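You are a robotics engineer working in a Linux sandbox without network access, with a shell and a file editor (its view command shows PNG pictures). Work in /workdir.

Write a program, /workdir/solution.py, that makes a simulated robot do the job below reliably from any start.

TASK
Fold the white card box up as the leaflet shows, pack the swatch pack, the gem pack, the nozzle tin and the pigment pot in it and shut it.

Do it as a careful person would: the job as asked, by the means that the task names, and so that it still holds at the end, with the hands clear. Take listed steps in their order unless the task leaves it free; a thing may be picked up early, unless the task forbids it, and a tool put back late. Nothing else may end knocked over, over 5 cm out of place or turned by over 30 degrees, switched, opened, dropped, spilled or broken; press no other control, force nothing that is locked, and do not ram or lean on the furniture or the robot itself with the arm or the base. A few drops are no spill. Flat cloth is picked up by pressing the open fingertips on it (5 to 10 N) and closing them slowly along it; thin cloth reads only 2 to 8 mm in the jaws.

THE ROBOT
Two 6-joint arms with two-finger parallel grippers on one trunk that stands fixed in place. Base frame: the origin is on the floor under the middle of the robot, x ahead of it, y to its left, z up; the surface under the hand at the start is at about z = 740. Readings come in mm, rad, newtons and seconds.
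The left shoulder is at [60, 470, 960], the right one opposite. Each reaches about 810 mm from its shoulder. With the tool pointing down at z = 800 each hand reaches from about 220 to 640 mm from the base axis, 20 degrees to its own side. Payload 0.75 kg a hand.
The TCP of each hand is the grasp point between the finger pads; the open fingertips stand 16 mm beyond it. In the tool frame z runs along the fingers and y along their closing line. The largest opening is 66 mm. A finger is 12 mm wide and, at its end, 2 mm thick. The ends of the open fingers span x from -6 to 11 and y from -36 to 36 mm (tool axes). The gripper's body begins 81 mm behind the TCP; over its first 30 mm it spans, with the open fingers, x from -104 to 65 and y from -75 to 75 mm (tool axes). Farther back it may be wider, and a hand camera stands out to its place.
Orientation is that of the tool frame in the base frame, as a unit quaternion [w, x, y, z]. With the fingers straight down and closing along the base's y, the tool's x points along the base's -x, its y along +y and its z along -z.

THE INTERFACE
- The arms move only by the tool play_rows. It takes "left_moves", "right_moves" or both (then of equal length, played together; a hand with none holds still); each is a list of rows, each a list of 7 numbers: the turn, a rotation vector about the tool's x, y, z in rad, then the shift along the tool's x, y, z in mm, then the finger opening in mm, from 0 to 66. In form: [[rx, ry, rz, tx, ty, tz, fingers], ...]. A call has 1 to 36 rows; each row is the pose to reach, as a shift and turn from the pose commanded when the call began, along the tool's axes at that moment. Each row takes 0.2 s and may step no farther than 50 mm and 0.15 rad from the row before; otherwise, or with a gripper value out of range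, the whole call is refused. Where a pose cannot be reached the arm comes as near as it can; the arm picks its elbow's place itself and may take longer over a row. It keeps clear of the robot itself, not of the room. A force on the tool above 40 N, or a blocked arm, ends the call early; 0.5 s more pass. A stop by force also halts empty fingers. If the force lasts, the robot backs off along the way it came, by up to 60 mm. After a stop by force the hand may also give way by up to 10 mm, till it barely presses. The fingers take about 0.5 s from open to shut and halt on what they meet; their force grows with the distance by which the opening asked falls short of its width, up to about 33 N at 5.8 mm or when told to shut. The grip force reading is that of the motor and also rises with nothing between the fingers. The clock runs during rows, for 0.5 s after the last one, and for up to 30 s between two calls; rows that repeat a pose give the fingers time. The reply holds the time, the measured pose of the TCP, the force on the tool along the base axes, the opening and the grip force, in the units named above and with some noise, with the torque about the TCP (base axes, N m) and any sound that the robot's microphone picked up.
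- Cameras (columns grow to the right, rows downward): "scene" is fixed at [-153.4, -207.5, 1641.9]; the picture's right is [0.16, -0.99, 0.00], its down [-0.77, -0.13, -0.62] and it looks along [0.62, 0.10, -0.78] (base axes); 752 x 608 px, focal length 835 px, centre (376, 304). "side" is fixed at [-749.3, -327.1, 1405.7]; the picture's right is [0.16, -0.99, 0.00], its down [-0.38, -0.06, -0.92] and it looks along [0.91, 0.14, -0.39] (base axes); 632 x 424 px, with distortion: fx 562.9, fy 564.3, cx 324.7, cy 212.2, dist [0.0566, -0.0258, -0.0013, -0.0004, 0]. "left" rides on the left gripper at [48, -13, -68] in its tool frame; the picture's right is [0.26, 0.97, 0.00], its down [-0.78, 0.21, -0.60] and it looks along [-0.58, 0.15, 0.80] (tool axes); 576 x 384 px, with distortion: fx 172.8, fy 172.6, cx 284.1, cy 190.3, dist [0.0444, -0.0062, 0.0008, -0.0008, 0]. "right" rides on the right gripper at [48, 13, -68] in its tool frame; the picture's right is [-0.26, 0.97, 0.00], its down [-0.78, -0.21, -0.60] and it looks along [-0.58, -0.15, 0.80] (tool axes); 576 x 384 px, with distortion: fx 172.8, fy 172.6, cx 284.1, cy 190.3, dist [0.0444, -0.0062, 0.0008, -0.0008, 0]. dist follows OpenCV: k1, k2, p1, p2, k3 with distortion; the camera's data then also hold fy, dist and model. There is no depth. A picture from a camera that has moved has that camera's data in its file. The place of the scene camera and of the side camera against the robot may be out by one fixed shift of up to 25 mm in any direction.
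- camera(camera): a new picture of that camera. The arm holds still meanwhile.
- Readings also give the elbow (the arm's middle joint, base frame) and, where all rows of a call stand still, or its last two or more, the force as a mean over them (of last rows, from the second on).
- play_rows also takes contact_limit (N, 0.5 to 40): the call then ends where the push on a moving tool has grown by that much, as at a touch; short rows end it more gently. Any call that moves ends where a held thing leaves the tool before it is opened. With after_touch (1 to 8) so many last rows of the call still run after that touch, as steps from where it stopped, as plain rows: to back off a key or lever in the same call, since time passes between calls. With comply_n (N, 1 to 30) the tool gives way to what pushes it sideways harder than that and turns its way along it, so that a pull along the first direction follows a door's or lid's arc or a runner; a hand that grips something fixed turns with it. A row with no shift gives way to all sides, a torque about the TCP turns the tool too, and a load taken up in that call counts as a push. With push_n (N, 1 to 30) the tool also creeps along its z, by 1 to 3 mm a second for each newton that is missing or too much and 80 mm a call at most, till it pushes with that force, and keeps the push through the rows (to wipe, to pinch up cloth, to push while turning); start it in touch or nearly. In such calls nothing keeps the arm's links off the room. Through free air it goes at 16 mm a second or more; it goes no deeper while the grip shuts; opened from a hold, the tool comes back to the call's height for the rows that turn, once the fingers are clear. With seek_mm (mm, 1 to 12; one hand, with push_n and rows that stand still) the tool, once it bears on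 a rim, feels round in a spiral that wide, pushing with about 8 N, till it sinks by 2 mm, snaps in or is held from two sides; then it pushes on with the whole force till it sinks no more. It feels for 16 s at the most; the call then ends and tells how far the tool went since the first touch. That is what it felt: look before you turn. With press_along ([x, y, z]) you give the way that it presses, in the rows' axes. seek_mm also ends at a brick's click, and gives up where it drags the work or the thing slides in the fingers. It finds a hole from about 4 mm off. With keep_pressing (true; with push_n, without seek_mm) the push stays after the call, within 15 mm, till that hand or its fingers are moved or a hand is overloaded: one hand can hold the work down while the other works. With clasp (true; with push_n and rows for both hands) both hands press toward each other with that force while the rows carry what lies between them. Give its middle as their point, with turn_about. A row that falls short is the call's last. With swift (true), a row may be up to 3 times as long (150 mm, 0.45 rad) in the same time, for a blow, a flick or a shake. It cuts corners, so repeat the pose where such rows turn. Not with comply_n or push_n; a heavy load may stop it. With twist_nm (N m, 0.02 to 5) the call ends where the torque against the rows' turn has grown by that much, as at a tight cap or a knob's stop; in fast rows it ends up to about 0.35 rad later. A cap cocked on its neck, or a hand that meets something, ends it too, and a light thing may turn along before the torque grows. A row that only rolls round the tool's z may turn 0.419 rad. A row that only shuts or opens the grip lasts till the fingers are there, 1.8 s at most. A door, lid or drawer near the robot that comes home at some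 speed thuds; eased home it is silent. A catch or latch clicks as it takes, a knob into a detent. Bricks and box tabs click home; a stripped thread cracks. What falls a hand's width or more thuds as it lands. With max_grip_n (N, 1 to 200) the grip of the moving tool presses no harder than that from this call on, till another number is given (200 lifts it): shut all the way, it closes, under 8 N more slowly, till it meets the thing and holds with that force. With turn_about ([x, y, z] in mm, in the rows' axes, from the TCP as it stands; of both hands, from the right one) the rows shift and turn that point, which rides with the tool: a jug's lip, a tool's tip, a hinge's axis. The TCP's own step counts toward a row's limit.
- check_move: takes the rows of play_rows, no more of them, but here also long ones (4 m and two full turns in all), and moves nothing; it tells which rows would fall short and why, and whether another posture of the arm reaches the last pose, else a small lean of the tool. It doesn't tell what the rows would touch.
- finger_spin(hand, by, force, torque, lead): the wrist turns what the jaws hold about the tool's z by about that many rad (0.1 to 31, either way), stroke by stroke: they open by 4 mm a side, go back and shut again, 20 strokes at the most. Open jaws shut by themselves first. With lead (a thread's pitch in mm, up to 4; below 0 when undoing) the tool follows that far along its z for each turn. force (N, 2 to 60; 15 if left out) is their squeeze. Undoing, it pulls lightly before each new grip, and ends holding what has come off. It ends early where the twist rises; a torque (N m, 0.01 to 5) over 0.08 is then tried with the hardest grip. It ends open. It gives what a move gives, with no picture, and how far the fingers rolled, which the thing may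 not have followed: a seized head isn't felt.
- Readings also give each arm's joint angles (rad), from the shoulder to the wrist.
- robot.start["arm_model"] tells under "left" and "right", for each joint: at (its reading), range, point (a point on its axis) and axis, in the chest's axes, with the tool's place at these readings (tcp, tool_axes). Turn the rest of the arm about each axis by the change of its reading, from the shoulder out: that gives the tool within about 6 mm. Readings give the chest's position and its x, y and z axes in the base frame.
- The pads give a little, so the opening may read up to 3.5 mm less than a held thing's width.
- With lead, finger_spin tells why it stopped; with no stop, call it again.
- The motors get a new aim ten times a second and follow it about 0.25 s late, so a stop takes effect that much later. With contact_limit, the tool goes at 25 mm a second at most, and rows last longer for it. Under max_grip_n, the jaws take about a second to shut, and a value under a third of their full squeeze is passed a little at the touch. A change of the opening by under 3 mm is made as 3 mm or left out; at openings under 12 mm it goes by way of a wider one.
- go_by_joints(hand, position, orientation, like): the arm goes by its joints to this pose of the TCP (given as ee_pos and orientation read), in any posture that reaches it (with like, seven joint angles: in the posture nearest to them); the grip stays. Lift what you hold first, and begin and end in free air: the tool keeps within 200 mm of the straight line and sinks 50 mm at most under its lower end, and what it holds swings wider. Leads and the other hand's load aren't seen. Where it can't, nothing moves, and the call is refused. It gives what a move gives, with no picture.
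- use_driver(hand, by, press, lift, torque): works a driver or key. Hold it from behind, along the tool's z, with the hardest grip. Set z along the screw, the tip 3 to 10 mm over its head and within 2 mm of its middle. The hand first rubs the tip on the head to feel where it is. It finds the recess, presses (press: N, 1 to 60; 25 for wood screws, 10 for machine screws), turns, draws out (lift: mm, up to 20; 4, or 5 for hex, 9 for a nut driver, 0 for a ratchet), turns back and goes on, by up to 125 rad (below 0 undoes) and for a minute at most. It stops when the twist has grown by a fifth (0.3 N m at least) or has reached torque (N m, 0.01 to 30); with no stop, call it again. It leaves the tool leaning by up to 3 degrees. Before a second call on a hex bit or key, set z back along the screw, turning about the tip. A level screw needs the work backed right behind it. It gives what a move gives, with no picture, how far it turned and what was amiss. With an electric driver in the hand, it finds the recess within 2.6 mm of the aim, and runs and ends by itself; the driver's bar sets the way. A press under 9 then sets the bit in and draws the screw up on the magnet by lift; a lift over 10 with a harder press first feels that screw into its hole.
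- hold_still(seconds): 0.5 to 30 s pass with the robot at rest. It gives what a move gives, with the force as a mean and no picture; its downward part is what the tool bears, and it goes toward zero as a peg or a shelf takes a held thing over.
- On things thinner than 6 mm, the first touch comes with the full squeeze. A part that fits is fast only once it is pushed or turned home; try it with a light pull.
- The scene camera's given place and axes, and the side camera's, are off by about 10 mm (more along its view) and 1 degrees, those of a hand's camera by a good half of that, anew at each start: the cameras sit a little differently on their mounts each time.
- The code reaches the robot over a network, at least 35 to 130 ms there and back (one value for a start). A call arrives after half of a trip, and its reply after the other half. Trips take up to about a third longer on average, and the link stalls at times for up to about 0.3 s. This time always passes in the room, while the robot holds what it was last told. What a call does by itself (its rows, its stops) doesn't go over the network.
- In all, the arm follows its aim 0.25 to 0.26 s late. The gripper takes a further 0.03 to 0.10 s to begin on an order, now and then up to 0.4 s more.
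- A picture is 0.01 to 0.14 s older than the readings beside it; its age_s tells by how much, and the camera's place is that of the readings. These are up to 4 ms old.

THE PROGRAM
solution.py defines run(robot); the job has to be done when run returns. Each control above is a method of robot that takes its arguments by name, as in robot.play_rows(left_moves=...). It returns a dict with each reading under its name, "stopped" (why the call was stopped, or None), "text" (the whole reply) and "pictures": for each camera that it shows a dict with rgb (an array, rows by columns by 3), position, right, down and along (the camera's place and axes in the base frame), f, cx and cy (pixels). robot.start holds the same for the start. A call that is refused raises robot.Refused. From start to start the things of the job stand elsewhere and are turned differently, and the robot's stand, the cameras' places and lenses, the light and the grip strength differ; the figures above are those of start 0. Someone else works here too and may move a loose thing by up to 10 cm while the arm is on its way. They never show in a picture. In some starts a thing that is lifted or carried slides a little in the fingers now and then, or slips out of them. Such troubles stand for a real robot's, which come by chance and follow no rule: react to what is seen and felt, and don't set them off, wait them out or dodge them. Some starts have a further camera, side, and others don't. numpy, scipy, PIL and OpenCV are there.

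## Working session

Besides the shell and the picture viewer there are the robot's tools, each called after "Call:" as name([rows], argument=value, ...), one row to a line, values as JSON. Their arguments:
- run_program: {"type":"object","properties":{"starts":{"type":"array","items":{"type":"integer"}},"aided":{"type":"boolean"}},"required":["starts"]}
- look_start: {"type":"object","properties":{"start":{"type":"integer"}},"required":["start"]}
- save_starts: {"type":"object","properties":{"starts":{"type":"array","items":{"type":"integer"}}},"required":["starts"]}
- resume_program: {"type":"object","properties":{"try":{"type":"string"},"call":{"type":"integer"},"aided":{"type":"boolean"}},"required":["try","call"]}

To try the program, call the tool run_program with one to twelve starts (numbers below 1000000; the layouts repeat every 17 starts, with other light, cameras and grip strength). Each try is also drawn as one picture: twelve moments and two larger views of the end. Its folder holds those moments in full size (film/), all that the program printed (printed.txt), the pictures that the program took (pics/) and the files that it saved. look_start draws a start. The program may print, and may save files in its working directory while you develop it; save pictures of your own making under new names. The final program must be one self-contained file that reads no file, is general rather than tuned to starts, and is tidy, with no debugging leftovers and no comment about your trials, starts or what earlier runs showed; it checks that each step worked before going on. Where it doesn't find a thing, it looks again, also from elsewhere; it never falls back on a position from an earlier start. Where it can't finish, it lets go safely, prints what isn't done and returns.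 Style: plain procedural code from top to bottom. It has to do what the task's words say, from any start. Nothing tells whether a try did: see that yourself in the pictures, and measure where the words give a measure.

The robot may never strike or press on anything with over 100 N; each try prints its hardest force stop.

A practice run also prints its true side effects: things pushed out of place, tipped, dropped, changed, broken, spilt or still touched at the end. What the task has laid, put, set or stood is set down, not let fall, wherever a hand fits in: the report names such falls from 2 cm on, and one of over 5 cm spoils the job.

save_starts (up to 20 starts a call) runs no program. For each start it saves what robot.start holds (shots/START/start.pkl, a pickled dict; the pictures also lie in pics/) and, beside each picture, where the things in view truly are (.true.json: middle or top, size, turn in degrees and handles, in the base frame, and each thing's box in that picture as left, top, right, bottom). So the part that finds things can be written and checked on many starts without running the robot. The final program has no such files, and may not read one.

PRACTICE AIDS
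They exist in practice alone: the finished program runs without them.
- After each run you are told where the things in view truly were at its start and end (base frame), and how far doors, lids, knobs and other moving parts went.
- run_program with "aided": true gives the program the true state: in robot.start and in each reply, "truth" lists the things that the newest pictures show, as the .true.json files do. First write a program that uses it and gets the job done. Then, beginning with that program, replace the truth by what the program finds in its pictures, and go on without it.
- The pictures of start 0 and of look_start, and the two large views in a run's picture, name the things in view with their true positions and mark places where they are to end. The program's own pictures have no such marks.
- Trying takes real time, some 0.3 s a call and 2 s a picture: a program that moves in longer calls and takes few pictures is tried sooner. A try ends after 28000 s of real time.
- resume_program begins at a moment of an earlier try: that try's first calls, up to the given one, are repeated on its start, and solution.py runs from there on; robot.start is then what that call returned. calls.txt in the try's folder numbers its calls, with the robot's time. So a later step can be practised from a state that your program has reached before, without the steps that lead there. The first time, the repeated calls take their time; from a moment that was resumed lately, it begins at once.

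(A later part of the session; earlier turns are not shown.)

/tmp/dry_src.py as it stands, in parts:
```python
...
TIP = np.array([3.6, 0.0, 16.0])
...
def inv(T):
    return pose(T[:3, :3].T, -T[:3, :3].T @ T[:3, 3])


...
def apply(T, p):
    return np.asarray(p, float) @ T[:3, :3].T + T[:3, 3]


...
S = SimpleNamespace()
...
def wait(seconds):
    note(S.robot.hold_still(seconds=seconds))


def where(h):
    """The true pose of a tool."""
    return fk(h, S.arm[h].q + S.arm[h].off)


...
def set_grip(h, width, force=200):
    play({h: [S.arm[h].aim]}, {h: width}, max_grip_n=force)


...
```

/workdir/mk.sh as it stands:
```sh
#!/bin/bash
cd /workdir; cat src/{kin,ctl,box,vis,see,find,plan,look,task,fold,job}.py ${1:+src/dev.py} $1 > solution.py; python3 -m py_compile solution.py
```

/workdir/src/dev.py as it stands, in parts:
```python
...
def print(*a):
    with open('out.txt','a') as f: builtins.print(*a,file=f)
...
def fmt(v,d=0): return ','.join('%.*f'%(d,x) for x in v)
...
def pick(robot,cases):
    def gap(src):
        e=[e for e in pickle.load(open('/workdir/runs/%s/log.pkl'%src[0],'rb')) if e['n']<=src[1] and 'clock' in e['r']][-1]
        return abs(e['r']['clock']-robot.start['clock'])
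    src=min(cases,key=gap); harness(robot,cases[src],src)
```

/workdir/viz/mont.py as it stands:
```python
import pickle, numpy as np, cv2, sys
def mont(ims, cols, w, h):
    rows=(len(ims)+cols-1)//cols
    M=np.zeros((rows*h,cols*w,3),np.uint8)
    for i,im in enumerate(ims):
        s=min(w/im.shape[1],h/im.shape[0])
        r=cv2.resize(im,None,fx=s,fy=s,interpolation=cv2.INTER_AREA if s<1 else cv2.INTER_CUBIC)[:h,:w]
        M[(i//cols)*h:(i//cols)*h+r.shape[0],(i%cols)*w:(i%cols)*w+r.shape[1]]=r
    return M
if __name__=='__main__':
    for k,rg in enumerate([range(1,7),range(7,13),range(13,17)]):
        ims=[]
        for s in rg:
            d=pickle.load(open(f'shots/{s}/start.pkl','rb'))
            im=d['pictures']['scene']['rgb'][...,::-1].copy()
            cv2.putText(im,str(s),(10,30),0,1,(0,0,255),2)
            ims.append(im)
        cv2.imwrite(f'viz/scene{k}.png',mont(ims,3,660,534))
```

```bash
cd /workdir && python3 viz/lg.py 071_start20 34 44 left | cut -c1-200; python3 viz/lg.py 071_start20 403 462 | cut -c1-230
```

```text
34 camera left
35 swing<travel<hover_ove |l 254,-4,91 miss -0.6,-0.7,1.1 F 0,7,-0 w66.1/64 f0 
36 move<arrive<carry_item |l 254,-2,29 miss -0.0,1.0,0.9 F -1,-2,2 w66.1/64 f0 
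37 move<carry_item |l 255,-2,4 miss 0.7,1.6,-0.3 F 0,-2,1 w66.1/64 f0 
38 set_grip<carry_item |l 254,-1,1 miss -0.0,1.8,-3.7 F -1,3,1 w37.1/0 f8 
39 move<lift_off<carry_it |l 255,0,9 miss 0.9,3.3,-1.8 F -0,-1,-3 w37.1/0 f7 
40 move<lift_off<carry_it |l 255,-4,46 miss 0.8,-1.2,1.2 F -0,-0,-4 w37.1/0 f7 
41 swing<travel<carry_ite |l 424,41,43 miss -62.3,-34.6,2.2 F 0,-2,-0 w13.6/0 f0 
42 set_grip<let_go<attemp |l 425,38,56 miss 0.9,-3.8,12.5 F 1,-6,-2 w23.5/24 f0 
43 move<lift_off<let_go<a |l 427,35,66 miss 2.7,-6.9,17.4 F 1,-5,-1 w23.5/24 f0 
44 move<lift_off<let_go<a |l 426,37,119 miss 1.9,-4.5,14.9 F 0,-0,-3 w23.5/24 f0 
403 swing<travel<press<loc |l 382,115,329 miss 1.9,2.1,-1.1 F -0,-1,1 w66.1/66 f0 |r -30,44,75 miss 0.2,0.9,1.8 F 1,0,2 w27.3/26 f0 
404 camera right
405 move<arrive<press<lock |r -31,45,11 miss -1.1,1.8,-0.3 F -1,-0,2 w27.3/26 f0 
406 settle<arrive<press<lo |r -29,42,13 miss 0.9,-1.5,1.7 F 2,-1,2 w27.3/26 f0 
407 settle<arrive<press<lo |r -30,44,11 miss 0.0,0.6,-0.5 F 1,-0,2 w27.3/26 f0 
408 move<press<lock_front |r -31,45,3 miss -0.5,1.1,0.6 F -2,1,5 w27.3/26 f0 
409 lean<press<lock_front |r -30,45,3 miss 0.0,1.1,0.5 F -0,-1,24 w27.0/26 f0 
410 swing<travel<lock_fron |l 176,-30,115 miss 0.1,0.1,2.2 F 1,5,1 w55.7/56 f0 
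411 move<lock_front<attemp |l 175,-29,58 miss -0.9,1.4,0.8 F 0,-1,1 w55.7/56 f0 
412 settle<lock_front<atte |l 175,-30,57 miss -0.7,0.2,-0.9 F -0,-2,1 w55.7/56 f0 
413 move<lock_front<attemp |l 63,-33,64 miss -0.9,-2.5,4.8 F 4,6,5 w54.8/53 f1 
414 move<lock_front<attemp |l 64,-32,52 miss -3.2,-2.1,5.8 F 3,5,8 w38.6/38 f2 
415 move<lock_front<attemp |l 65,-32,35 miss -2.9,-1.8,4.1 F 2,4,9 w31.6/32 f1 
416 move<lock_front<attemp |l 65,-32,31 miss -7.4,-1.9,14.9 F -4,-2,19 w23.2/14 f8 
417 set_grip<lock_front<at |l 68,-32,28 miss -4.7,-1.9,11.3 F 1,4,18 w17.1/0 f22 
418 wait<lock_front<attemp |l 72,-32,23 miss -0.6,-1.8,7.0 F 1,3,17 w8.1/0 f20 
419 lean<lock_front<attemp 
420 wait<lock_front<attemp 
421 lean<lock_front<attemp 
422 move<lift_off<lock_fro |r -30,44,8 miss 0.2,0.8,-0.4 F 5,-4,-4 w27.3/26 f0 
423 move<lift_off<lock_fro |r -29,44,72 miss 0.7,0.1,-1.0 F -0,-1,-3 w27.3/26 f0 
424 swing<travel<lock_fron |r 71,62,100 miss -1.4,0.1,1.6 F -7,1,-0 w0.0/0 f20 
425 move<arrive<lock_front |r 71,61,67 miss -1.4,-0.7,1.0 F 2,0,1 w0.0/0 f20 
426 settle<arrive<lock_fro |r 73,62,66 miss 0.8,0.0,-0.7 F 2,1,2 w0.0/0 f20 
427 set_grip<lock_front<at 
428 move<lock_front<attemp |r 72,62,60 miss 0.4,-0.4,2.1 F -2,2,5 w0.0/0 f20 
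429 lean<lock_front<attemp |r 73,62,59 miss 1.1,-0.3,1.6 F 1,2,28 w0.0/0 f20 
430 set_grip<lock_front<at 
431 wait<lock_front<attemp 
432 set_grip<lock_front<at 
433 move<lock_front<attemp 
434 lean<lock_front<attemp 
435 set_grip<lock_front<at 
436 wait<lock_front<attemp 
437 set_grip<lock_front<at 
438 move<lift_off<lock_fro |l 72,-32,23 miss -0.9,-1.9,7.1 F 2,2,-0 w8.4/0 f20 |r 69,61,61 miss -3.1,-0.5,-2.2 F -1,0,-3 w0.0/0 f21 
439 move<lift_off<lock_fro |r 69,61,63 miss -3.1,-0.5,-2.5 F 0,-0,-3 w0.0/0 f21 
440 move<lock_front<attemp |r 72,62,59 miss 1.5,-0.3,1.8 F 2,1,7 w0.0/0 f20 
441 lean<lock_front<attemp |r 72,62,59 miss 1.9,0.1,1.4 F 3,-1,36 w0.0/0 f20 
442 set_grip<lock_front<at 
443 wait<lock_front<attemp 
444 set_grip<lock_front<at 
445 move<lift_off<lock_fro |l 72,-32,23 miss -1.0,-2.0,7.0 F -0,1,-0 w8.4/0 f20 |r 67,62,60 miss -3.0,-0.4,-3.1 F 1,-1,-4 w0.0/0 f21 
446 move<lift_off<lock_fro |r 67,61,63 miss -2.8,-1.2,-2.8 F -1,0,-3 w0.0/0 f21 
447 move<lock_front<attemp |r 75,62,59 miss 1.4,0.1,1.8 F -6,-1,4 w0.0/0 f21 
448 lean<lock_front<attemp |l 72,-32,23 miss -0.5,-2.3,6.9 F 1,0,-4 w8.4/0 f20 |r 76,63,59 miss 2.3,0.6,1.1 F -11,2,30 w0.0/0 f21 
449 set_grip<lock_front<at 
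450 wait<lock_front<attemp |r 77,62,58 miss 3.1,0.3,1.0 F -9,2,32 w0.0/0 f20 
451 move<lift_off<lock_fro |r 77,63,66 miss 3.1,1.2,2.2 F 2,-1,-2 w0.0/0 f20 
452 move<lift_off<lock_fro |r 76,63,129 miss 2.0,1.2,1.5 F -0,-1,-3 w0.0/0 f21 
453 lean<lock_front<attemp |r 76,63,130 miss 2.0,1.4,2.0 F 0,0,-4 w0.0/0 f20 
454 set_grip<lock_front<at |l 72,-32,24 miss -0.9,-2.4,7.2 F 3,4,0 w30.4/30 f0 |r 76,63,131 miss 2.2,1.3,3.3 F 1,-1,-3 w0.0/0 f20 
455 move<lift_off<lock_fro |l 72,-33,27 miss -0.3,-2.7,4.6 F -2,-1,-1 w30.4/30 f1 |r 77,63,132 miss 2.7,1.5,4.1 F 0,0,-3 w0.0/0 f20 
456 move<lift_off<lock_fro |l 74,-32,87 miss 1.4,-1.8,0.7 F -1,-0,-3 w30.2/30 f1 |r 77,63,132 miss 3.0,1.3,4.8 F 1,-0,-2 w0.0/0 f20 
457 set_grip<let_go<attemp |l 74,-33,91 miss -0.4,-1.2,3.6 F -0,-0,-4 w40.0/40 f0 |r 77,63,133 miss 3.1,1.4,5.4 F 1,-2,-2 w0.0/0 f20 
458 move<lift_off<let_go<a |l 73,-34,98 miss -1.0,-2.1,5.0 F -3,-5,-2 w40.0/40 f0 |r 77,63,133 miss 3.2,1.4,5.9 F 2,-1,-2 w0.0/0 f20 
459 move<lift_off<let_go<a |l 74,-33,108 miss -0.3,-1.0,3.2 F -0,-0,-3 w40.0/40 f0 
460 anchor<resync<travel<p |l 74,-33,109 miss -0.1,-1.1,4.1 F -1,-0,-2 w40.0/40 f0 |r 78,63,134 miss 0.1,0.0,0.4 F 3,-0,0 w0.0/0 f20 
461 swing<travel<park<look |l 73,-34,112 miss -0.5,-1.8,7.5 F -1,-1,-2 w40.0/40 f0 |r -368,49,324 miss -0.9,1.9,-3.3 F 1,-3,1 w0.0/0 f20 
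462 anchor<resync<travel<l |l 73,-34,111 miss -0.5,-1.6,6.3 F -4,-4,0 w40.0/40 f0 |r -369,49,324 miss -2.1,1.3,-3.3 F 2,-2,1 w0.0/0 f20 
```

```bash
cd /workdir && cat viz/locks.py; python3 viz/locks.py 071_start1 071_start8 071_start20 071_start39 071_start26 069_start11 069_start13 069_start15 069_start34 069_start14 069_start4 2>&1 | cut -c1-330
```

```text
exec(open('/workdir/viz/lg.py').read().split("if __name__")[0])
def locks(run):
    L=log(run); ns=[n for n,e in L.items() if 'lock_front' in e['by'] and e['call']!='camera' and 'swing' not in e['by']]
    groups=np.split(ns,np.where(np.diff(ns)>8)[0]+1)
    for g in groups:
        s=''; started=False
        for n in g:
            e=L[n]; at(e); Bi=inv(S.B)
            hs=sorted(SIDE,key=lambda h:-apply(Bi@where(h),TIP)[2])
            if e['by'][-2]=='set_grip' and not started: started=True; h=max(SIDE,key=lambda h:apply(Bi@where(h),TIP)[0]); o=OTHER[h]
            if started and (e['by'][-1]=='wait' or e['r'].get('heard') or 'arrive' in e['by'] or e['by'][-2:]==['move','play'] and e['by'][-3]=='lock_front'):
                p=apply(Bi@where(h),TIP); T=where(o); c=apply(Bi@T,TIP+[5*np.clip(8*(-UP@T[:3,0]),-1,1),0,0])
                s+=' |%d P%s w%.1f f%.0f Fz%.0f'%(n,fmt(p),e['r'][h+'_grip_width'],e['r'][h+'_finger_force'],e['r'][h+'_wrist_force'][2])
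                if c[0]>60: s+=' Q%s F%s'%(fmt(c,1),fmt(Bi[:3,:3]@e['r'][o+'_wrist_force']))
                s+=' '+str(e['r'].get('heard') or '')
        print(run,s)
for r in sys.argv[1:]: locks(r)
071_start1  |474 P70,-32,30 w14.4 f17 Fz22  |476 P73,-33,27 w8.0 f20 Fz29  |482 P73,-33,27 w8.0 f20 Fz20 Q70.4,63.2,66.2 F1,-0,2  |483 P73,-33,27 w8.0 f21 Fz20 Q70.2,61.0,66.2 F0,1,2  |484 P73,-33,27 w8.0 f21 Fz20 Q73.8,62.4,62.5 F-2,2,2  |485 P73,-33,27 w8.0 f21 Fz19 Q74.1,62.7,70.6 F0,-0,2  |487 P73,-33,27 w8.0 f20 Fz20 Q73.0,
071_start8  |464 P71,-32,27 w10.5 f20 Fz19  |466 P72,-32,26 w8.0 f24 Fz22  |471 P72,-32,26 w8.0 f23 Fz19 Q71.5,60.7,67.8 F1,0,2  |472 P72,-32,26 w8.0 f24 Fz19 Q72.8,63.5,67.2 F1,-1,2  |473 P72,-32,26 w8.0 f24 Fz19 Q71.1,61.5,65.3 F1,-0,2  |475 P72,-32,26 w8.0 f24 Fz18 Q71.7,60.0,58.9 F-1,1,5  |477 P72,-32,23 w9.0 f10 Fz12 Q70.5,
071_start20  |418 P72,-32,23 w8.1 f20 Fz17  |420 P72,-32,23 w8.1 f20 Fz23  |425 P72,-32,23 w8.1 f20 Fz16 Q70.5,61.3,67.5 F2,0,1  |426 P72,-32,23 w8.1 f20 Fz15 Q73.0,62.1,65.8 F2,1,2  |428 P72,-32,23 w8.1 f20 Fz16 Q72.6,61.7,59.6 F-2,2,5  |431 P72,-32,23 w8.1 f20 Fz-2 Q73.3,61.8,59.2 F2,0,29  |433 P72,-32,23 w8.1 f20 Fz-3 Q73.3,6
071_start20  |481 P60,-33,49 w45.2 f26 Fz31  |483 P60,-34,49 w42.9 f26 Fz32  |484 P60,-34,49 w41.2 f26 Fz31  |485 P60,-34,49 w39.4 f26 Fz30  |486 P61,-34,49 w37.4 f26 Fz30  |487 P61,-34,49 w35.4 f26 Fz30  |488 P61,-34,49 w33.6 f26 Fz30  |489 P61,-34,49 w31.6 f26 Fz30  |490 P61,-34,49 w29.9 f26 Fz30  |491 P61,-34,49 w28.1 f26 Fz2
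071_start39  |533 P75,-33,17 w8.1 f26 Fz16  |535 P75,-33,17 w8.1 f26 Fz15  |540 P75,-33,17 w8.1 f26 Fz12 Q73.2,61.2,66.6 F2,-0,0  |542 P75,-33,17 w8.1 f25 Fz12 Q73.4,60.8,59.2 F1,1,3  |544 P75,-33,15 w8.8 f11 Fz6 Q72.4,60.8,57.1 F0,-1,23 click, click |545 P75,-33,15 w8.8 f10 Fz8 Q72.3,60.8,56.9 F1,0,24 
071_start26 
071_start26  |471 P72,-39,38 w9.9 f30 Fz23  |473 P73,-38,36 w7.9 f30 Fz27  |479 P72,-38,36 w8.0 f30 Fz22 Q72.5,61.5,67.0 F1,0,1  |481 P72,-38,36 w8.0 f30 Fz22 Q71.9,60.3,60.0 F1,0,2  |483 P73,-38,27 w9.0 f10 Fz12 Q70.9,60.2,57.1 F-6,2,24 click, click |484 P73,-38,26 w9.0 f10 Fz12 Q70.9,60.2,56.9 F-4,1,25 
069_start11  |517 P65,-35,44 w21.7 f26 Fz30  |519 P70,-36,35 w10.8 f29 Fz29  |524 P71,-36,33 w8.1 f26 Fz27 Q73.6,61.8,65.3 F1,-1,1  |525 P71,-36,33 w8.1 f26 Fz26 Q71.6,60.6,66.2 F1,0,1  |526 P71,-36,33 w8.1 f26 Fz26 Q70.9,62.9,67.7 F1,-1,2  |527 P71,-36,33 w8.1 f27 Fz26 Q71.7,62.7,61.0 F-0,1,6  |529 P71,-36,23 w9.3 f9 Fz12 Q70.5
069_start13  |404 P72,-30,28 w8.0 f29 Fz18  |406 P72,-30,28 w8.0 f29 Fz25  |411 P72,-30,28 w8.0 f29 Fz16 Q70.8,60.8,66.1 F2,-0,1  |412 P72,-30,28 w8.0 f29 Fz16 Q70.8,62.9,67.5 F1,-0,2  |413 P72,-30,28 w8.0 f30 Fz15 Q70.3,63.0,58.5 F-4,4,5  |415 P72,-31,25 w9.0 f10 Fz9 Q70.2,62.4,56.3 F-3,2,25 click, click |416 P72,-31,25 w8.8 f1
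069_start15  |499 P74,-35,24 w8.2 f23 Fz18  |501 P74,-35,24 w8.2 f22 Fz22  |506 P74,-35,24 w8.2 f22 Fz20 Q71.7,60.4,66.1 F2,-0,2  |507 P73,-35,24 w8.2 f22 Fz20 Q73.6,62.9,66.6 F2,-0,1  |508 P73,-35,24 w8.2 f22 Fz20 Q73.2,62.4,59.8 F0,0,4  |511 P73,-35,20 w8.8 f11 Fz13 Q72.1,62.6,56.3 F2,0,26 click, click
069_start34  |412 P72,-32,36 w15.1 f17 Fz24  |414 P75,-32,32 w8.1 f24 Fz28  |420 P74,-33,32 w8.1 f24 Fz22 Q71.5,59.9,66.4 F2,0,2  |421 P74,-33,32 w8.1 f24 Fz22 Q73.2,63.0,66.5 F0,0,1  |422 P74,-33,32 w8.1 f24 Fz23 Q69.6,62.5,66.2 F2,0,1  |423 P74,-33,32 w8.1 f24 Fz22 Q73.1,62.1,67.7 F0,-1,2  |424 P74,-33,32 w8.1 f24 Fz23 Q72.9,6
069_start14  |519 P74,-33,24 w8.0 f24 Fz15  |521 P74,-34,24 w8.0 f24 Fz20  |527 P74,-34,24 w8.0 f25 Fz17 Q72.4,61.6,65.3 F-0,0,1  |528 P74,-34,24 w8.0 f24 Fz17 Q72.1,61.6,58.8 F-1,0,3  |531 P74,-34,23 w8.3 f25 Fz15 Q71.5,60.7,58.5 F4,-1,25  |533 P73,-34,21 w9.0 f7 Fz9 Q70.5,60.6,56.9 F-3,0,29 click, click |534 P73,-33,20 w9.0 f7
069_start4  |502 P73,-31,20 w8.2 f23 Fz13  |504 P73,-31,20 w8.2 f23 Fz19  |510 P73,-31,20 w8.2 f23 Fz11 Q72.1,61.8,66.6 F1,0,1  |511 P73,-31,20 w8.2 f23 Fz11 Q72.6,61.3,59.8 F-2,1,4  |514 P73,-31,19 w8.2 f24 Fz8 Q72.3,62.1,58.6 F3,-1,29  |517 P73,-31,19 w8.2 f24 Fz7 Q72.2,62.2,58.1 F-3,1,31 
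069_start4  |552 P60,-17,49 w36.6 f33 Fz35 
069_start4  |586 P60,-32,48 w33.3 f32 Fz24  |588 P61,-32,48 w30.7 f33 Fz37  |594 P65,-34,48 w20.1 f33 Fz23 Q71.0,62.6,67.6 F1,-1,3  |595 P66,-34,48 w18.8 f33 Fz23 Q71.6,61.2,62.0 F-3,2,6  |598 P72,-36,31 w10.9 f14 Fz6 Q65.8,60.2,56.7 F-1,1,28  |601 P72,-36,30 w10.6 f14 Fz7 Q65.6,60.2,56.5 F-5,2,32 
069_start4  |634 P56,-33,47 w48.5 f29 Fz26  |636 P56,-33,47 w48.2 f28 Fz32  |642 P58,-34,46 w40.6 f33 Fz20 Q71.0,61.0,67.8 F-0,0,2  |643 P58,-34,46 w39.3 f33 Fz20 Q71.2,61.0,61.4 F-4,2,8  |646 P60,-34,44 w38.9 f11 Fz17 Q72.1,61.1,60.8 F1,-0,30  |649 P61,-34,43 w38.9 f8 Fz14 Q72.0,61.1,60.5 F-2,2,36 
```

```bash
cd /workdir && python3 viz/lg.py 071_start20 468 541 | cut -c1-200 | grep -v '^[0-9]* [a-z_<]* *$'; ls runs/071_start20/film/
```

```text
468 swing<travel<press<loc |l 380,120,328 miss 1.5,0.7,-2.3 F -0,-2,1 w66.1/66 f0 |r -31,44,74 miss -0.6,0.6,0.4 F 1,-0,1 w27.0/26 f0 
469 camera right
470 move<arrive<press<lock |r -30,45,12 miss 0.4,1.1,0.1 F 0,-1,2 w27.0/26 f0 
471 move<press<lock_front |r -30,45,4 miss -0.3,1.6,0.8 F -3,1,4 w27.0/26 f0 
473 swing<travel<lock_fron |l 101,-28,129 miss 0.9,1.7,2.8 F 2,4,2 w56.0/56 f0 
474 move<lock_front<attemp |l 100,-28,72 miss -0.4,2.0,0.8 F 2,-0,2 w56.0/56 f0 
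475 settle<lock_front<atte |l 101,-31,70 miss 0.8,-1.1,-1.1 F -0,-1,1 w56.0/56 f0 
476 move<lock_front<attemp |l 66,-33,34 miss -0.6,-1.7,1.8 F 3,6,4 w66.1/66 f0 
477 move<lock_front<attemp |l 64,-32,47 miss -2.9,-1.7,0.1 F 2,5,2 w47.0/38 f23 |r -30,45,3 miss -0.2,1.3,0.6 F 2,-3,19 w24.9/26 f0 
478 move<lock_front<attemp |l 62,-33,49 miss -5.7,-2.6,17.3 F 10,12,19 w47.0/32 f23 |r -31,43,3 miss -0.6,-0.1,0.4 F 2,-3,18 w25.2/26 f0 
479 move<lock_front<attemp |l 60,-33,49 miss -12.6,-2.6,32.9 F 1,5,31 w47.3/14 f24 
480 set_grip<lock_front<at |l 60,-33,49 miss -12.7,-3.0,32.7 F -1,5,30 w46.4/0 f21 
481 wait<lock_front<attemp |l 60,-33,49 miss -12.7,-3.3,32.4 F -4,1,31 w45.2/0 f26 
482 lean<lock_front<attemp |l 60,-33,49 miss -12.7,-3.3,32.4 F -3,0,32 w44.7/0 f26 
483 wait<lock_front<attemp |l 60,-34,49 miss -12.6,-3.8,32.5 F -3,2,32 w42.9/0 f26 
484 wait<lock_front<attemp |l 60,-34,49 miss -12.4,-3.9,32.5 F -1,5,31 w41.2/0 f26 
485 wait<lock_front<attemp |l 60,-34,49 miss -12.2,-4.0,32.6 F 0,4,30 w39.4/0 f26 
486 wait<lock_front<attemp |l 61,-34,49 miss -12.1,-3.9,32.6 F 1,5,30 w37.4/0 f26 
487 wait<lock_front<attemp |l 61,-34,49 miss -11.8,-4.0,32.5 F 1,7,30 w35.4/0 f26 
488 wait<lock_front<attemp |l 61,-34,49 miss -11.7,-4.1,32.5 F 1,6,30 w33.6/0 f26 
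489 wait<lock_front<attemp |l 61,-34,49 miss -11.7,-4.2,32.5 F 1,6,30 w31.6/0 f26 
490 wait<lock_front<attemp |l 61,-34,49 miss -11.6,-4.3,32.4 F 2,5,30 w29.9/0 f26 
491 wait<lock_front<attemp |l 61,-34,49 miss -11.5,-4.3,32.4 F 2,6,29 w28.1/0 f26 
492 wait<lock_front<attemp |l 62,-34,49 miss -11.0,-4.3,32.2 F 3,10,30 w26.4/0 f26 
493 wait<lock_front<attemp |l 62,-34,49 miss -10.5,-4.4,32.2 F 4,8,31 w24.9/0 f26 
494 wait<lock_front<attemp |l 63,-35,48 miss -9.9,-4.5,32.0 F 4,7,29 w23.5/0 f26 
495 wait<lock_front<attemp |l 63,-35,48 miss -9.3,-4.6,31.7 F 5,10,30 w22.3/0 f26 
496 wait<lock_front<attemp |l 64,-35,48 miss -8.5,-4.9,31.5 F 6,9,28 w20.9/0 f26 
497 wait<lock_front<attemp |l 65,-35,47 miss -7.9,-5.1,31.0 F 6,8,28 w19.4/0 f26 
498 wait<lock_front<attemp |l 66,-36,47 miss -6.9,-5.5,30.5 F 8,10,29 w17.1/0 f26 
499 wait<lock_front<attemp |l 69,-37,43 miss -3.6,-6.6,26.8 F 8,11,25 w10.1/0 f23 
500 lean<lock_front<attemp |l 69,-37,43 miss -3.5,-6.6,26.4 F 10,13,22 w9.9/0 f22 
501 move<lift_off<lock_fro |l 69,-37,42 miss -3.5,-6.5,25.9 F 10,13,21 w9.3/0 f21 |r -31,44,9 miss -0.6,0.6,0.5 F 5,-3,-2 w27.0/26 f0 
502 move<lift_off<lock_fro |l 69,-37,42 miss -3.1,-6.5,25.4 F 9,10,21 w9.0/0 f20 |r -29,44,73 miss 0.9,0.2,0.4 F -0,1,-2 w27.0/26 f0 
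503 swing<travel<lock_fron |l 69,-37,41 miss -3.2,-6.7,24.5 F 6,8,20 w8.4/0 f18 |r 38,76,156 miss -34.1,14.1,57.4 F 1,-1,2 w0.0/0 f14 
504 swing<travel<lock_fron |r 72,62,100 miss 0.0,0.1,1.9 F -7,1,1 w0.0/0 f14 
505 move<arrive<lock_front |r 72,62,66 miss -0.4,-0.0,-0.3 F -2,0,3 w0.0/0 f14 
506 set_grip<lock_front<at |r 71,62,66 miss -0.7,-0.1,-1.0 F -1,0,2 w0.0/0 f13 
507 move<lock_front<attemp |r 72,61,60 miss -0.2,-0.7,2.3 F 1,0,3 w0.0/0 f14 
508 lean<lock_front<attemp |l 69,-37,40 miss -3.2,-7.0,23.4 F 2,5,18 w8.4/0 f19 |r 72,62,59 miss -0.5,-0.2,1.1 F 6,-1,24 w0.0/0 f14 
517 move<lift_off<lock_fro |l 69,-37,40 miss -3.4,-6.8,23.5 F 0,-0,1 w8.4/0 f19 |r 69,61,62 miss -2.8,-1.0,-1.4 F 2,-0,-2 w0.0/0 f14 
518 move<lift_off<lock_fro |r 69,61,64 miss -2.9,-1.0,-1.3 F 1,-2,-3 w0.0/0 f14 
519 move<lock_front<attemp |r 70,61,59 miss -0.2,-1.3,1.6 F 1,1,5 w0.0/0 f14 
520 lean<lock_front<attemp |r 70,61,58 miss 0.3,-0.8,0.9 F 7,-1,36 w0.0/0 f14 
524 move<lift_off<lock_fro |l 69,-37,40 miss -3.6,-6.7,23.4 F 0,0,0 w8.7/0 f19 |r 66,61,62 miss -3.9,-1.0,-1.4 F -0,-1,-3 w0.0/0 f14 
525 move<lift_off<lock_fro |r 66,61,64 miss -4.0,-1.0,-1.6 F -0,-0,-3 w0.0/0 f14 
526 move<lock_front<attemp |r 75,63,59 miss 1.2,0.7,1.1 F -8,0,2 w0.0/0 f14 
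527 lean<lock_front<attemp |r 76,63,58 miss 2.4,1.3,0.1 F -4,-0,27 w0.0/0 f14 
530 move<lift_off<lock_fro |r 78,63,69 miss 3.7,1.1,5.6 F 5,-1,-3 w0.0/0 f14 
531 move<lift_off<lock_fro |r 75,63,130 miss 1.2,1.1,2.3 F -1,-0,-3 w0.0/0 f14 
532 lean<lock_front<attemp |r 75,63,130 miss 1.4,1.1,3.0 F 0,-1,-2 w0.0/0 f14 
533 set_grip<lock_front<at |l 69,-37,40 miss -3.6,-6.8,23.5 F 1,-0,0 w29.6/30 f0 |r 76,63,132 miss 1.6,1.1,4.3 F 3,-0,-2 w0.0/0 f14 
534 move<lift_off<lock_fro |l 70,-38,42 miss -2.5,-7.8,19.4 F 5,5,-1 w29.6/30 f0 |r 76,63,132 miss 2.1,1.2,4.9 F 1,-0,-2 w0.0/0 f14 
535 move<lift_off<lock_fro |l 74,-33,88 miss 1.2,-3.3,2.0 F 1,-1,-2 w29.6/30 f0 |r 76,63,133 miss 2.2,1.3,5.5 F 1,-1,-2 w0.0/0 f14 
536 set_grip<let_go<attemp |l 74,-35,92 miss -0.1,-1.5,4.1 F -2,-2,-3 w39.7/40 f0 |r 76,63,133 miss 2.3,1.4,6.0 F 2,-1,-3 w0.0/0 f14 
537 move<lift_off<let_go<a |l 74,-35,98 miss 0.1,-1.8,4.1 F -1,1,-2 w39.7/40 f0 |r 77,63,134 miss 2.7,1.2,6.5 F 2,-0,-2 w0.0/0 f14 
538 move<lift_off<let_go<a |l 74,-35,107 miss 0.6,-1.6,2.6 F -1,-0,-2 w39.7/40 f0 
539 anchor<resync<travel<p |l 74,-35,108 miss 0.5,-1.9,3.5 F -1,-0,-2 w39.7/40 f0 |r 78,63,135 miss 0.7,-0.0,0.6 F 5,-0,0 w0.0/0 f14 
540 swing<travel<park<look |l 74,-36,111 miss 0.2,-2.5,6.5 F -2,-1,-2 w39.7/40 f0 |r -369,53,324 miss -0.9,2.0,-3.3 F 1,-2,0 w0.0/0 f14 
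00_0s.png
01_71s.png
02_102s.png
03_150s.png
04_218s.png
05_276s.png
06_384s.png
07_479s.png
08_666s.png
09_910s.png
10_1014s.png
11_1176s.png
```

```bash
cd /workdir && cat src/ctl.py; python3 viz/locks.py 071_start1 071_start8 069_start34 069_start14| tr '|' '\n' | cut -c1-120; grep -n -E '^ *(427|428|429|430|431|432|433|434|435|436)\b' runs/071_start20/calls.txt | cut -c1-400
```

```text
# ---------------------------------------------------------------- moving the arms

SAG = np.array([0, 3.5, 1.4, 17.0, 25.0, 0]) * 1e-3
BAND = np.array([3.5, 2.0, 4.0, 3.0, 3.5, 3.5]) * 1e-3
BAND_LOAD = np.array([0, 2.4, 1.3, 0, 0, 0]) * 1e-3
RUN_UP = np.array([8, 24, 12, 10, 10, 10]) * 1e-3
GIVE = np.array([4.0, 4.5, 2.5, 15.0, 10.0, 0]) * 1e-6
S = SimpleNamespace()


class Trouble(Exception):
    """A step that did not work."""


class Stuck(Exception):
    """A step that did not work however often it was tried."""


def begin(robot):
    """Set up what is known: the arms' state, and nothing yet of the room."""
    S.robot, S.reading, S.clicks, S.arm = robot, robot.start, 0, {}
    for h in SIDE:
        q = read_q(robot.start, h)
        S.arm[h] = SimpleNamespace(q=q, aim=q, cmd=read_pose(robot.start, h), way=np.zeros(6), bias=np.zeros(6), off=np.zeros(6),
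                                   push=np.zeros(3), grip=66.0, mount=MOUNT[h], adrift=True)
    S.B, S.ang, S.fast, S.trusted = shift(740 * UP), dict(FLAT), set(), False
    S.items, S.packed, S.held = {}, set(), None
    S.leaflet, S.walls, S.slack = np.zeros((0, 3)), np.zeros((0, 4)), 0.0


def note(r):
    S.reading = r
    S.clicks += str(r.get('heard')).count('click')
    for h, a in S.arm.items():
        a.q = read_q(r, h)
    return r


def wait(seconds):
    note(S.robot.hold_still(seconds=seconds))


def where(h):
    """The true pose of a tool."""
    return fk(h, S.arm[h].q + S.arm[h].off)


def aimed(h):
    """The true pose that a tool was last sent to."""
    return fk(h, S.arm[h].aim + S.arm[h].off)


def joints_for(h, T, near=None):
    a = S.arm[h]
    q = ik(h, T, (a.aim if near is None else near) + a.off)
    if q is None or (q - a.off < Q_LO).any() or (q - a.off > Q_HI).any():
        raise Trouble('the %s hand cannot reach %s' % (h, np.round(T[:3, 3])))
    return q - a.off


def order(h, q, way):
    """The joint command that brings the soft, sticky arm to q when it comes from the given way."""
    g, push = gravity(h, q), jac(h, q)[:3].T @ S.arm[h].push
    return q - SAG * g + (BAND + BAND_LOAD * np.abs(g - push / 1000)) * way - S.arm[h].bias + GIVE * push


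def anchor(h, q):
    """Go to q by joints, which makes the commanded pose known exactly."""
    a = S.arm[h]
    T = fk(h, order(h, q, np.zeros(6)))
    x, y, z, w = Rot.from_matrix(T[:3, :3]).as_quat()
    note(S.robot.go_by_joints(hand=h, position=T[:3, 3].tolist(), orientation=[w, x, y, z], like=np.insert(q, 2, 0).tolist()))
    a.cmd, a.aim, a.way, a.adrift = T, q, np.zeros(6), False


def miss(h):
    """How far the fingertips are from where they were sent."""
    return apply(where(h), TIP) - apply(aimed(h), TIP)


def resync(h):
    """In free air: anchor a hand whose commanded pose has been reset."""
    if S.arm[h].adrift or np.linalg.norm(miss(h)) > 12:
        with suppress(S.robot.Refused):
            anchor(h, S.arm[h].aim)


def play(paths, grips=None, ramp=1, **options):
    """Play joint paths {hand: [q, ...]} together, with openings {hand: mm or [mm, ...]}."""
    plans = {}
    for h, path in paths.items():
        a = S.arm[h]
        grip = (grips or {}).get(h, a.grip)
        grip = list(grip) if np.ndim(grip) else [grip] * len(path)
        qs, plan = [a.aim] + list(path), []
        for i in range(1, len(qs)):
            ahead = qs[min(i + 1, len(qs) - 1)]
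            a.way = np.clip(a.way + (qs[i] + ahead - 2 * qs[i - 1]) / 0.002, -1, 1)
            plan.append((fk(h, np.clip(order(h, qs[i], a.way), Q_LO, Q_HI)), float(grip[i - 1])))
        plans[h], a.aim, a.grip = plan, qs[-1], grip[-1]
    count = max(len(p) for p in plans.values())
    steps = [{h: p[min(i, len(p) - 1)] for h, p in plans.items()} for i in range(count)]
    while steps:
        steps = short_rows(steps, ramp)
        part, steps, ramp = steps[:36], steps[36:], 1
        rows = {h + '_moves': [dlog(inv(S.arm[h].cmd) @ s[h][0]).tolist() + [s[h][1]] for s in part] for h in part[0]}
        r = note(S.robot.play_rows(**rows, **options))
        fault = r['stopped'] or next((k + ' ' + r[k] for k in r if 'out of reach' in k), None)
        for h in part[0]:
            S.arm[h].cmd = part[-1][h][0]
        if r['stopped']:
            kept = {h: (a.cmd, a.grip) for h, a in S.arm.items()}
            for h, a in S.arm.items():
                a.cmd, a.adrift = fk(h, a.q), True
            if 'held thing' in fault and not S.held:
                steps = [{**kept, **s} for s in part[int(re.search(r'row (\d+)', fault + ' row 36')[1]) - 1:] + steps] or [kept]
                continue
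        if fault:
            for h in part[0]:
                S.arm[h].aim, S.arm[h].push, S.arm[h].adrift = S.arm[h].q, np.zeros(3), True
            raise Trouble(fault)


def short_rows(steps, ramp):
    """Cut steps {hand: (pose, opening)} into rows that the robot takes, the first into `ramp` at least."""
    rows, last = [], {h: a.cmd for h, a in S.arm.items()}
    for step in steps:
        moves = {h: dlog(inv(last[h]) @ T) for h, (T, _) in step.items()}
        n = int(max(max(np.linalg.norm(d[:3]) / 0.14, np.linalg.norm(d[3:]) / 47) for d in moves.values())) + (1 if rows else ramp)
        rows += [{h: (last[h] @ dpose(d * (k + 1) / n), step[h][1]) for h, d in moves.items()} for k in range(n)]
        last = {h: T for h, (T, _) in step.items()}
    return rows


def move(h, poses, step=20.0, widths=None, **options):
    """Take the fingertips straight from pose to pose, `step` mm a row, with an opening for each pose."""
    poses = [poses] if np.ndim(poses) == 2 else poses
    path, grips, q, A, before = [], [], S.arm[h].aim, aimed(h), S.arm[h].grip
    for T, width in zip(poses, np.broadcast_to(before if widths is None else widths, len(poses))):
        a, b, w = apply(A, TIP), apply(T, TIP), turn_of(A[:3, :3].T @ T[:3, :3])
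        n = int(max(np.linalg.norm(b - a) / step, np.linalg.norm(w) / min(0.12, step / 60))) + 1
        for f in np.arange(1, n + 1) / n:
            R = A[:3, :3] @ turn(w * f)
            q = joints_for(h, pose(R, a + (b - a) * f - R @ TIP), q)
            path.append(q)
            grips.append(before + (width - before) * f)
        A, before = T, width
    play({h: path}, {h: grips}, **options)


def set_grip(h, width, force=200):
    play({h: [S.arm[h].aim]}, {h: width}, max_grip_n=force)


def lean(h, force):
    """Make a hand that is in touch push with about this force (base frame, N), without sliding."""
    S.arm[h].push = np.asarray(force, float)
    play({h: [S.arm[h].aim]})


def settle(h, tol=1.5, tries=3):
    """In free air: back off a little and come again, allowing for the miss, till the fingertips are where they were sent."""
    a = S.arm[h]
    for _ in range(tries):
        off = miss(h)
        if np.hypot(off[0], off[1]) < tol and abs(off[2]) < 3:
            return
        if np.linalg.norm(off) > 13:
            raise Trouble('something is in the way of the %s hand' % h)
        a.bias = a.bias + a.q - a.aim
        play({h: [a.aim - RUN_UP * np.where(a.way < 0, -1, 1)] * 2 + [a.aim] * 2})


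def swing(goals, grips=None):
    """Move by joints to {hand: q}, or through {hand: [q, ...]}."""
    paths = {}
    for h, stops in goals.items():
        S.arm[h].bias = np.zeros(6)
        stops, paths[h] = [S.arm[h].aim] + list(np.atleast_2d(stops)), []
        for p, q in zip(stops, stops[1:]):
            v = jac(h, (p + q) / 2) @ (q - p)
            n = int(max(np.linalg.norm(v[:3]) / 36, np.linalg.norm(v[3:]) / 0.125, np.abs(q - p).max() / 0.15)) + 1
            paths[h] += [p + (q - p) * (i + 1) / n for i in range(n)]
    play(paths, grips)
071_start1  
474 P70,-32,30 w14.4 f17 Fz22  
476 P73,-33,27 w8.0 f20 Fz29  
482 P73,-33,27 w8.0 f20 Fz20 Q70.4,63.2,66.2 F1,-0,2  
483 P73,-33,27 w8.0 f21 Fz20 Q70.2,61.0,66.2 F0,1,2  
484 P73,-33,27 w8.0 f21 Fz20 Q73.8,62.4,62.5 F-2,2,2  
485 P73,-33,27 w8.0 f21 Fz19 Q74.1,62.7,70.6 F0,-0,2  
487 P73,-33,27 w8.0 f20 Fz20 Q73.0,62.1,61.8 F-1,0,2  
490 P73,-33,26 w8.0 f21 Fz18 Q72.2,61.7,57.9 F-5,3,21  
492 P73,-33,26 w8.4 f21 Fz18 Q72.2,61.7,57.7 F-6,2,21  
494 P73,-33,19 w9.6 f5 Fz9 Q71.4,61.6,55.4 F1,3,30 click, click 
495 P73,-33,18 w9.2 f5 Fz8 Q71.6,61.7,55.2 F-2,2,32 
071_start8  
464 P71,-32,27 w10.5 f20 Fz19  
466 P72,-32,26 w8.0 f24 Fz22  
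471 P72,-32,26 w8.0 f23 Fz19 Q71.5,60.7,67.8 F1,0,2  
472 P72,-32,26 w8.0 f24 Fz19 Q72.8,63.5,67.2 F1,-1,2  
473 P72,-32,26 w8.0 f24 Fz19 Q71.1,61.5,65.3 F1,-0,2  
475 P72,-32,26 w8.0 f24 Fz18 Q71.7,60.0,58.9 F-1,1,5  
477 P72,-32,23 w9.0 f10 Fz12 Q70.5,61.0,55.7 F-2,1,25 click, click 
478 P72,-32,22 w9.0 f11 Fz12 Q70.4,61.0,55.3 F-2,1,24 
069_start34  
412 P72,-32,36 w15.1 f17 Fz24  
414 P75,-32,32 w8.1 f24 Fz28  
420 P74,-33,32 w8.1 f24 Fz22 Q71.5,59.9,66.4 F2,0,2  
421 P74,-33,32 w8.1 f24 Fz22 Q73.2,63.0,66.5 F0,0,1  
422 P74,-33,32 w8.1 f24 Fz23 Q69.6,62.5,66.2 F2,0,1  
423 P74,-33,32 w8.1 f24 Fz22 Q73.1,62.1,67.7 F0,-1,2  
424 P74,-33,32 w8.1 f24 Fz23 Q72.9,62.0,58.4 F0,-0,3  
427 P74,-33,32 w8.1 f24 Fz19 Q72.6,61.8,57.5 F0,-1,23  
428 P74,-33,30 w8.7 f26 Fz18 Q71.6,61.8,55.9 F5,-2,31 click, click 
430 P74,-33,22 w9.0 f6 Fz11 Q71.2,61.9,54.9 F4,-0,32 
069_start14  
519 P74,-33,24 w8.0 f24 Fz15  
521 P74,-34,24 w8.0 f24 Fz20  
527 P74,-34,24 w8.0 f25 Fz17 Q72.4,61.6,65.3 F-0,0,1  
528 P74,-34,24 w8.0 f24 Fz17 Q72.1,61.6,58.8 F-1,0,3  
531 P74,-34,23 w8.3 f25 Fz15 Q71.5,60.7,58.5 F4,-1,25  
533 P73,-34,21 w9.0 f7 Fz9 Q70.5,60.6,56.9 F-3,0,29 click, click 
534 P73,-33,20 w9.0 f7 Fz8 Q70.3,60.7,56.2 F-3,0,30 
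427:427 928.4 s play_rows
428:428 929.8 s play_rows
429:429 930.6 s play_rows
430:430 932.2 s play_rows
431:431 934.8 s hold_still
432:432 935.6 s play_rows
433:433 936.4 s play_rows
434:434 937.2 s play_rows
435:435 938.4 s play_rows
436:436 941.0 s hold_still
```

```bash
cd /workdir && cat > src/expB.py <<'E'
def probe():
    h,g='left','right'
    def say(tag): print(tag,'w%.1f f%.1f'%(S.reading[h+'_grip_width'],S.reading[h+'_finger_force']),'z',fmt([apply(inv(S.B)@where(k),TIP)[2] for k in (h,g)],1),'clicks',S.clicks,'t%.1f'%S.reading['clock'],[l for l in S.reading['text'].split('\n') if 'grip' in l.lower() and 'width' not in l][:2])
    S.clicks=0
    for w in (8,8.5,9,9.5,10,11,12):
        set_grip(h,w); wait(1); say('direct %.1f'%w)
    set_grip(h,7.2); wait(1); say('back to 7.2')
    for w in (8.5,9,9.5,10,11):
        set_grip(h,0); wait(1); say('shut')
        set_grip(h,w); wait(1); say('from shut %.1f'%w)
        set_grip(h,7.2); wait(1); say('  then 7.2')
    for f in (7,9,11):
        set_grip(h,0); wait(1); set_grip(h,12); say('12'); set_grip(h,0,f); wait(1); say('  limited %d'%f)
def run(robot): pick(robot,{('071_start20',431):probe})
E
./mk.sh src/expB.py
```

```text
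(no output)
```

Call:
resume_program(try="071_start20", call=431, aided=true)

```text
start 20: the program ran to its end; ended at 1017 s after 61 calls; force stops 0; side effects: kit box front is still touched; kit box roll is still touched; kit box inner is still touched; swatch pack was let fall 4 cm into its place; picture: runs/072_start20/film.png
truly, at the start (base frame, mm): white card box middle [378.0, -55.0, 741.0], turned 147.0 degrees; swatch pack middle [516.0, 157.0, 750.0], turned 5.0 degrees; white card box inside top [377.0, -57.0, 743.0], turned 147.0 degrees; gem pack middle [369.0, 270.0, 750.0], turned 121.0 degrees; nozzle tin middle [338.0, 360.0, 750.0], turned 124.0 degrees; pigment pot middle [506.0, 284.0, 751.0], turned -110.0 degrees; white card box right side middle [282.0, 6.0, 741.0], turned to -0.0 degrees (shut 90.0, open 0.0); white card box right back ear middle [227.0, -81.0, 741.0], turned to 0.0 degrees (shut 90.0, open 0.0); white card box back wall middle [322.0, -142.0, 741.0], turned to -0.0 degrees (shut 90.0, open 0.0); white card box right front ear middle [338.0, 92.0, 741.0], turned to -0.0 degrees (shut 90.0, open 0.0); white card box right lid wing middle [181.0, -173.0, 741.0], turned to 0.0 degrees (shut 90.0, open 0.0); white card box front wall middle [433.0, 32.0, 741.0], turned to -0.0 degrees (shut 90.0, open 0.0); white card box lid middle [269.0, -225.0, 741.0], turned to -0.0 degrees (shut 90.0, open 0.0); white card box wall top middle [449.0, 57.0, 741.0], turned to -0.0 degrees (shut 90.0, open 0.0); white card box left side middle [473.0, -116.0, 741.0], turned to -0.0 degrees (shut 90.0, open 0.0); white card box left back ear middle [418.0, -203.0, 741.0], turned to 0.0 degrees (shut 90.0,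 open 0.0)
truly, at the end (base frame, mm): white card box middle [392.0, -13.0, 742.0], turned 175.0 degrees; swatch pack middle [559.0, 273.0, 750.0], turned 44.0 degrees; white card box inside top [392.0, -14.0, 743.0], turned 175.0 degrees; gem pack middle [369.0, 270.0, 750.0], turned 121.0 degrees; nozzle tin middle [338.0, 360.0, 750.0], turned 124.0 degrees; pigment pot middle [506.0, 284.0, 751.0], turned -110.0 degrees; white card box left front ear middle [456.0, 55.0, 768.0], turned to 89.6 degrees (shut 90.0, open 0.0); white card box inner wall middle [398.0, 57.0, 769.0], turned to 93.0 degrees (shut 90.0, open 0.0); white card box front wall middle [399.0, 64.0, 768.0], turned to 90.0 degrees (shut 90.0, open 0.0); white card box wall top middle [398.0, 60.0, 795.0], turned to 87.6 degrees (shut 90.0, open 0.0); white card box right front ear middle [341.0, 65.0, 768.0], turned to 89.6 degrees (shut 90.0, open 0.0); white card box right side middle [305.0, -5.0, 768.0], turned to 89.1 degrees (shut 90.0, open 0.0); white card box left side middle [478.0, -20.0, 768.0], turned to 89.1 degrees (shut 90.0, open 0.0); white card box right back ear middle [328.0, -84.0, 768.0], turned to 83.3 degrees (shut 90.0, open 0.0); white card box left back ear middle [443.0, -96.0, 768.0], turned to 79.6 degrees (shut 90.0, open 0.0); white card box back wall middle [383.0, -116.0, 742.0], turned to -0.0 degrees (shut 90.0, open 0.0)
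truly, parts that move: white card box right side turns from 90 (shut) to 0 (open) degrees: -0 at the start, -0 to 139.8 on the way, 89.1 at the end; white card box right back ear turns from 90 (shut) to 0 (open) degrees: 0 at the start, -10.6 to 146.5 on the way, 83.3 at the end; white card box back wall turns from 90 (shut) to 0 (open) degrees: -0 at the start, -0.5 to 0.1 on the way, -0 at the end; white card box right front ear turns from 90 (shut) to 0 (open) degrees: -0 at the start, -10.6 to 153.6 on the way, 89.6 at the end; white card box right lid wing turns from 90 (shut) to 0 (open) degrees: 0 at the start, 0 to 0 on the way, 0 at the end; white card box front wall turns from 90 (shut) to 0 (open) degrees: -0 at the start, -0.1 to 92.2 on the way, 90 at the end; white card box lid turns from 90 (shut) to 0 (open) degrees: -0 at the start, -0 to -0 on the way, -0 at the end; white card box wall top turns from 90 (shut) to 0 (open) degrees: -0 at the start, -0 to 87.6 on the way, 87.6 at the end
 []
  limited 11 w8.7 f16.2 z 24.7,56.5 clicks 2 t1016.5 []
```

```bash
cd /workdir; cat runs/072_start20/out.txt | cut -c1-160
```

```text
from ('071_start20', 431) step 5
direct 8.0 w8.1 f19.6 z 23.4,59.1 clicks 0 t937.4 []
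direct 8.5 w9.9 f11.2 z 23.3,58.2 clicks 0 t940.4 []
direct 9.0 w9.9 f11.4 z 23.3,58.2 clicks 0 t942.8 []
direct 9.5 w8.4 f22.9 z 23.3,57.8 clicks 0 t945.6 []
   ## 440 heard click, click
direct 10.0 w10.4 f0.6 z 23.8,56.7 clicks 2 t948.6 []
direct 11.0 w10.4 f0.0 z 24.0,56.7 clicks 2 t951.0 []
direct 12.0 w10.4 f0.0 z 24.3,56.7 clicks 2 t953.4 []
back to 7.2 w8.7 f16.5 z 24.3,56.6 clicks 2 t956.1 []
shut w8.7 f16.7 z 24.2,56.6 clicks 2 t958.5 []
from shut 8.5 w8.7 f16.3 z 24.2,56.7 clicks 2 t960.9 []
  then 7.2 w8.7 f17.0 z 24.2,56.6 clicks 2 t963.3 []
shut w8.7 f16.6 z 24.2,56.7 clicks 2 t965.7 []
from shut 9.0 w9.6 f0.4 z 24.0,56.5 clicks 2 t968.6 []
  then 7.2 w8.7 f16.2 z 24.0,56.5 clicks 2 t971.5 []
shut w8.7 f16.1 z 24.0,56.5 clicks 2 t973.9 []
from shut 9.5 w9.6 f0.4 z 24.3,56.5 clicks 2 t977.3 []
  then 7.2 w8.7 f14.6 z 24.3,56.6 clicks 2 t979.9 []
shut w8.7 f14.4 z 24.3,56.5 clicks 2 t982.3 []
from shut 10.0 w9.6 f0.3 z 24.1,56.5 clicks 2 t985.1 []
  then 7.2 w8.7 f15.7 z 24.2,56.5 clicks 2 t988.0 []
shut w8.7 f16.4 z 24.1,56.5 clicks 2 t990.4 []
from shut 11.0 w10.7 f0.0 z 24.6,56.5 clicks 2 t993.8 []
  then 7.2 w8.7 f16.8 z 24.6,56.5 clicks 2 t996.8 []
12 w11.6 f0.0 z 24.5,56.5 clicks 2 t1000.5 []
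  limited 7 w9.3 f4.6 z 24.5,56.5 clicks 2 t1003.0 []
12 w12.5 f0.0 z 24.7,56.5 clicks 2 t1007.6 []
  limited 9 w8.7 f14.8 z 24.8,56.5 clicks 2 t1010.2 []
12 w11.9 f0.1 z 24.7,56.5 clicks 2 t1013.9 []
  limited 11 w8.7 f16.2 z 24.7,56.5 clicks 2 t1016.5 []
```

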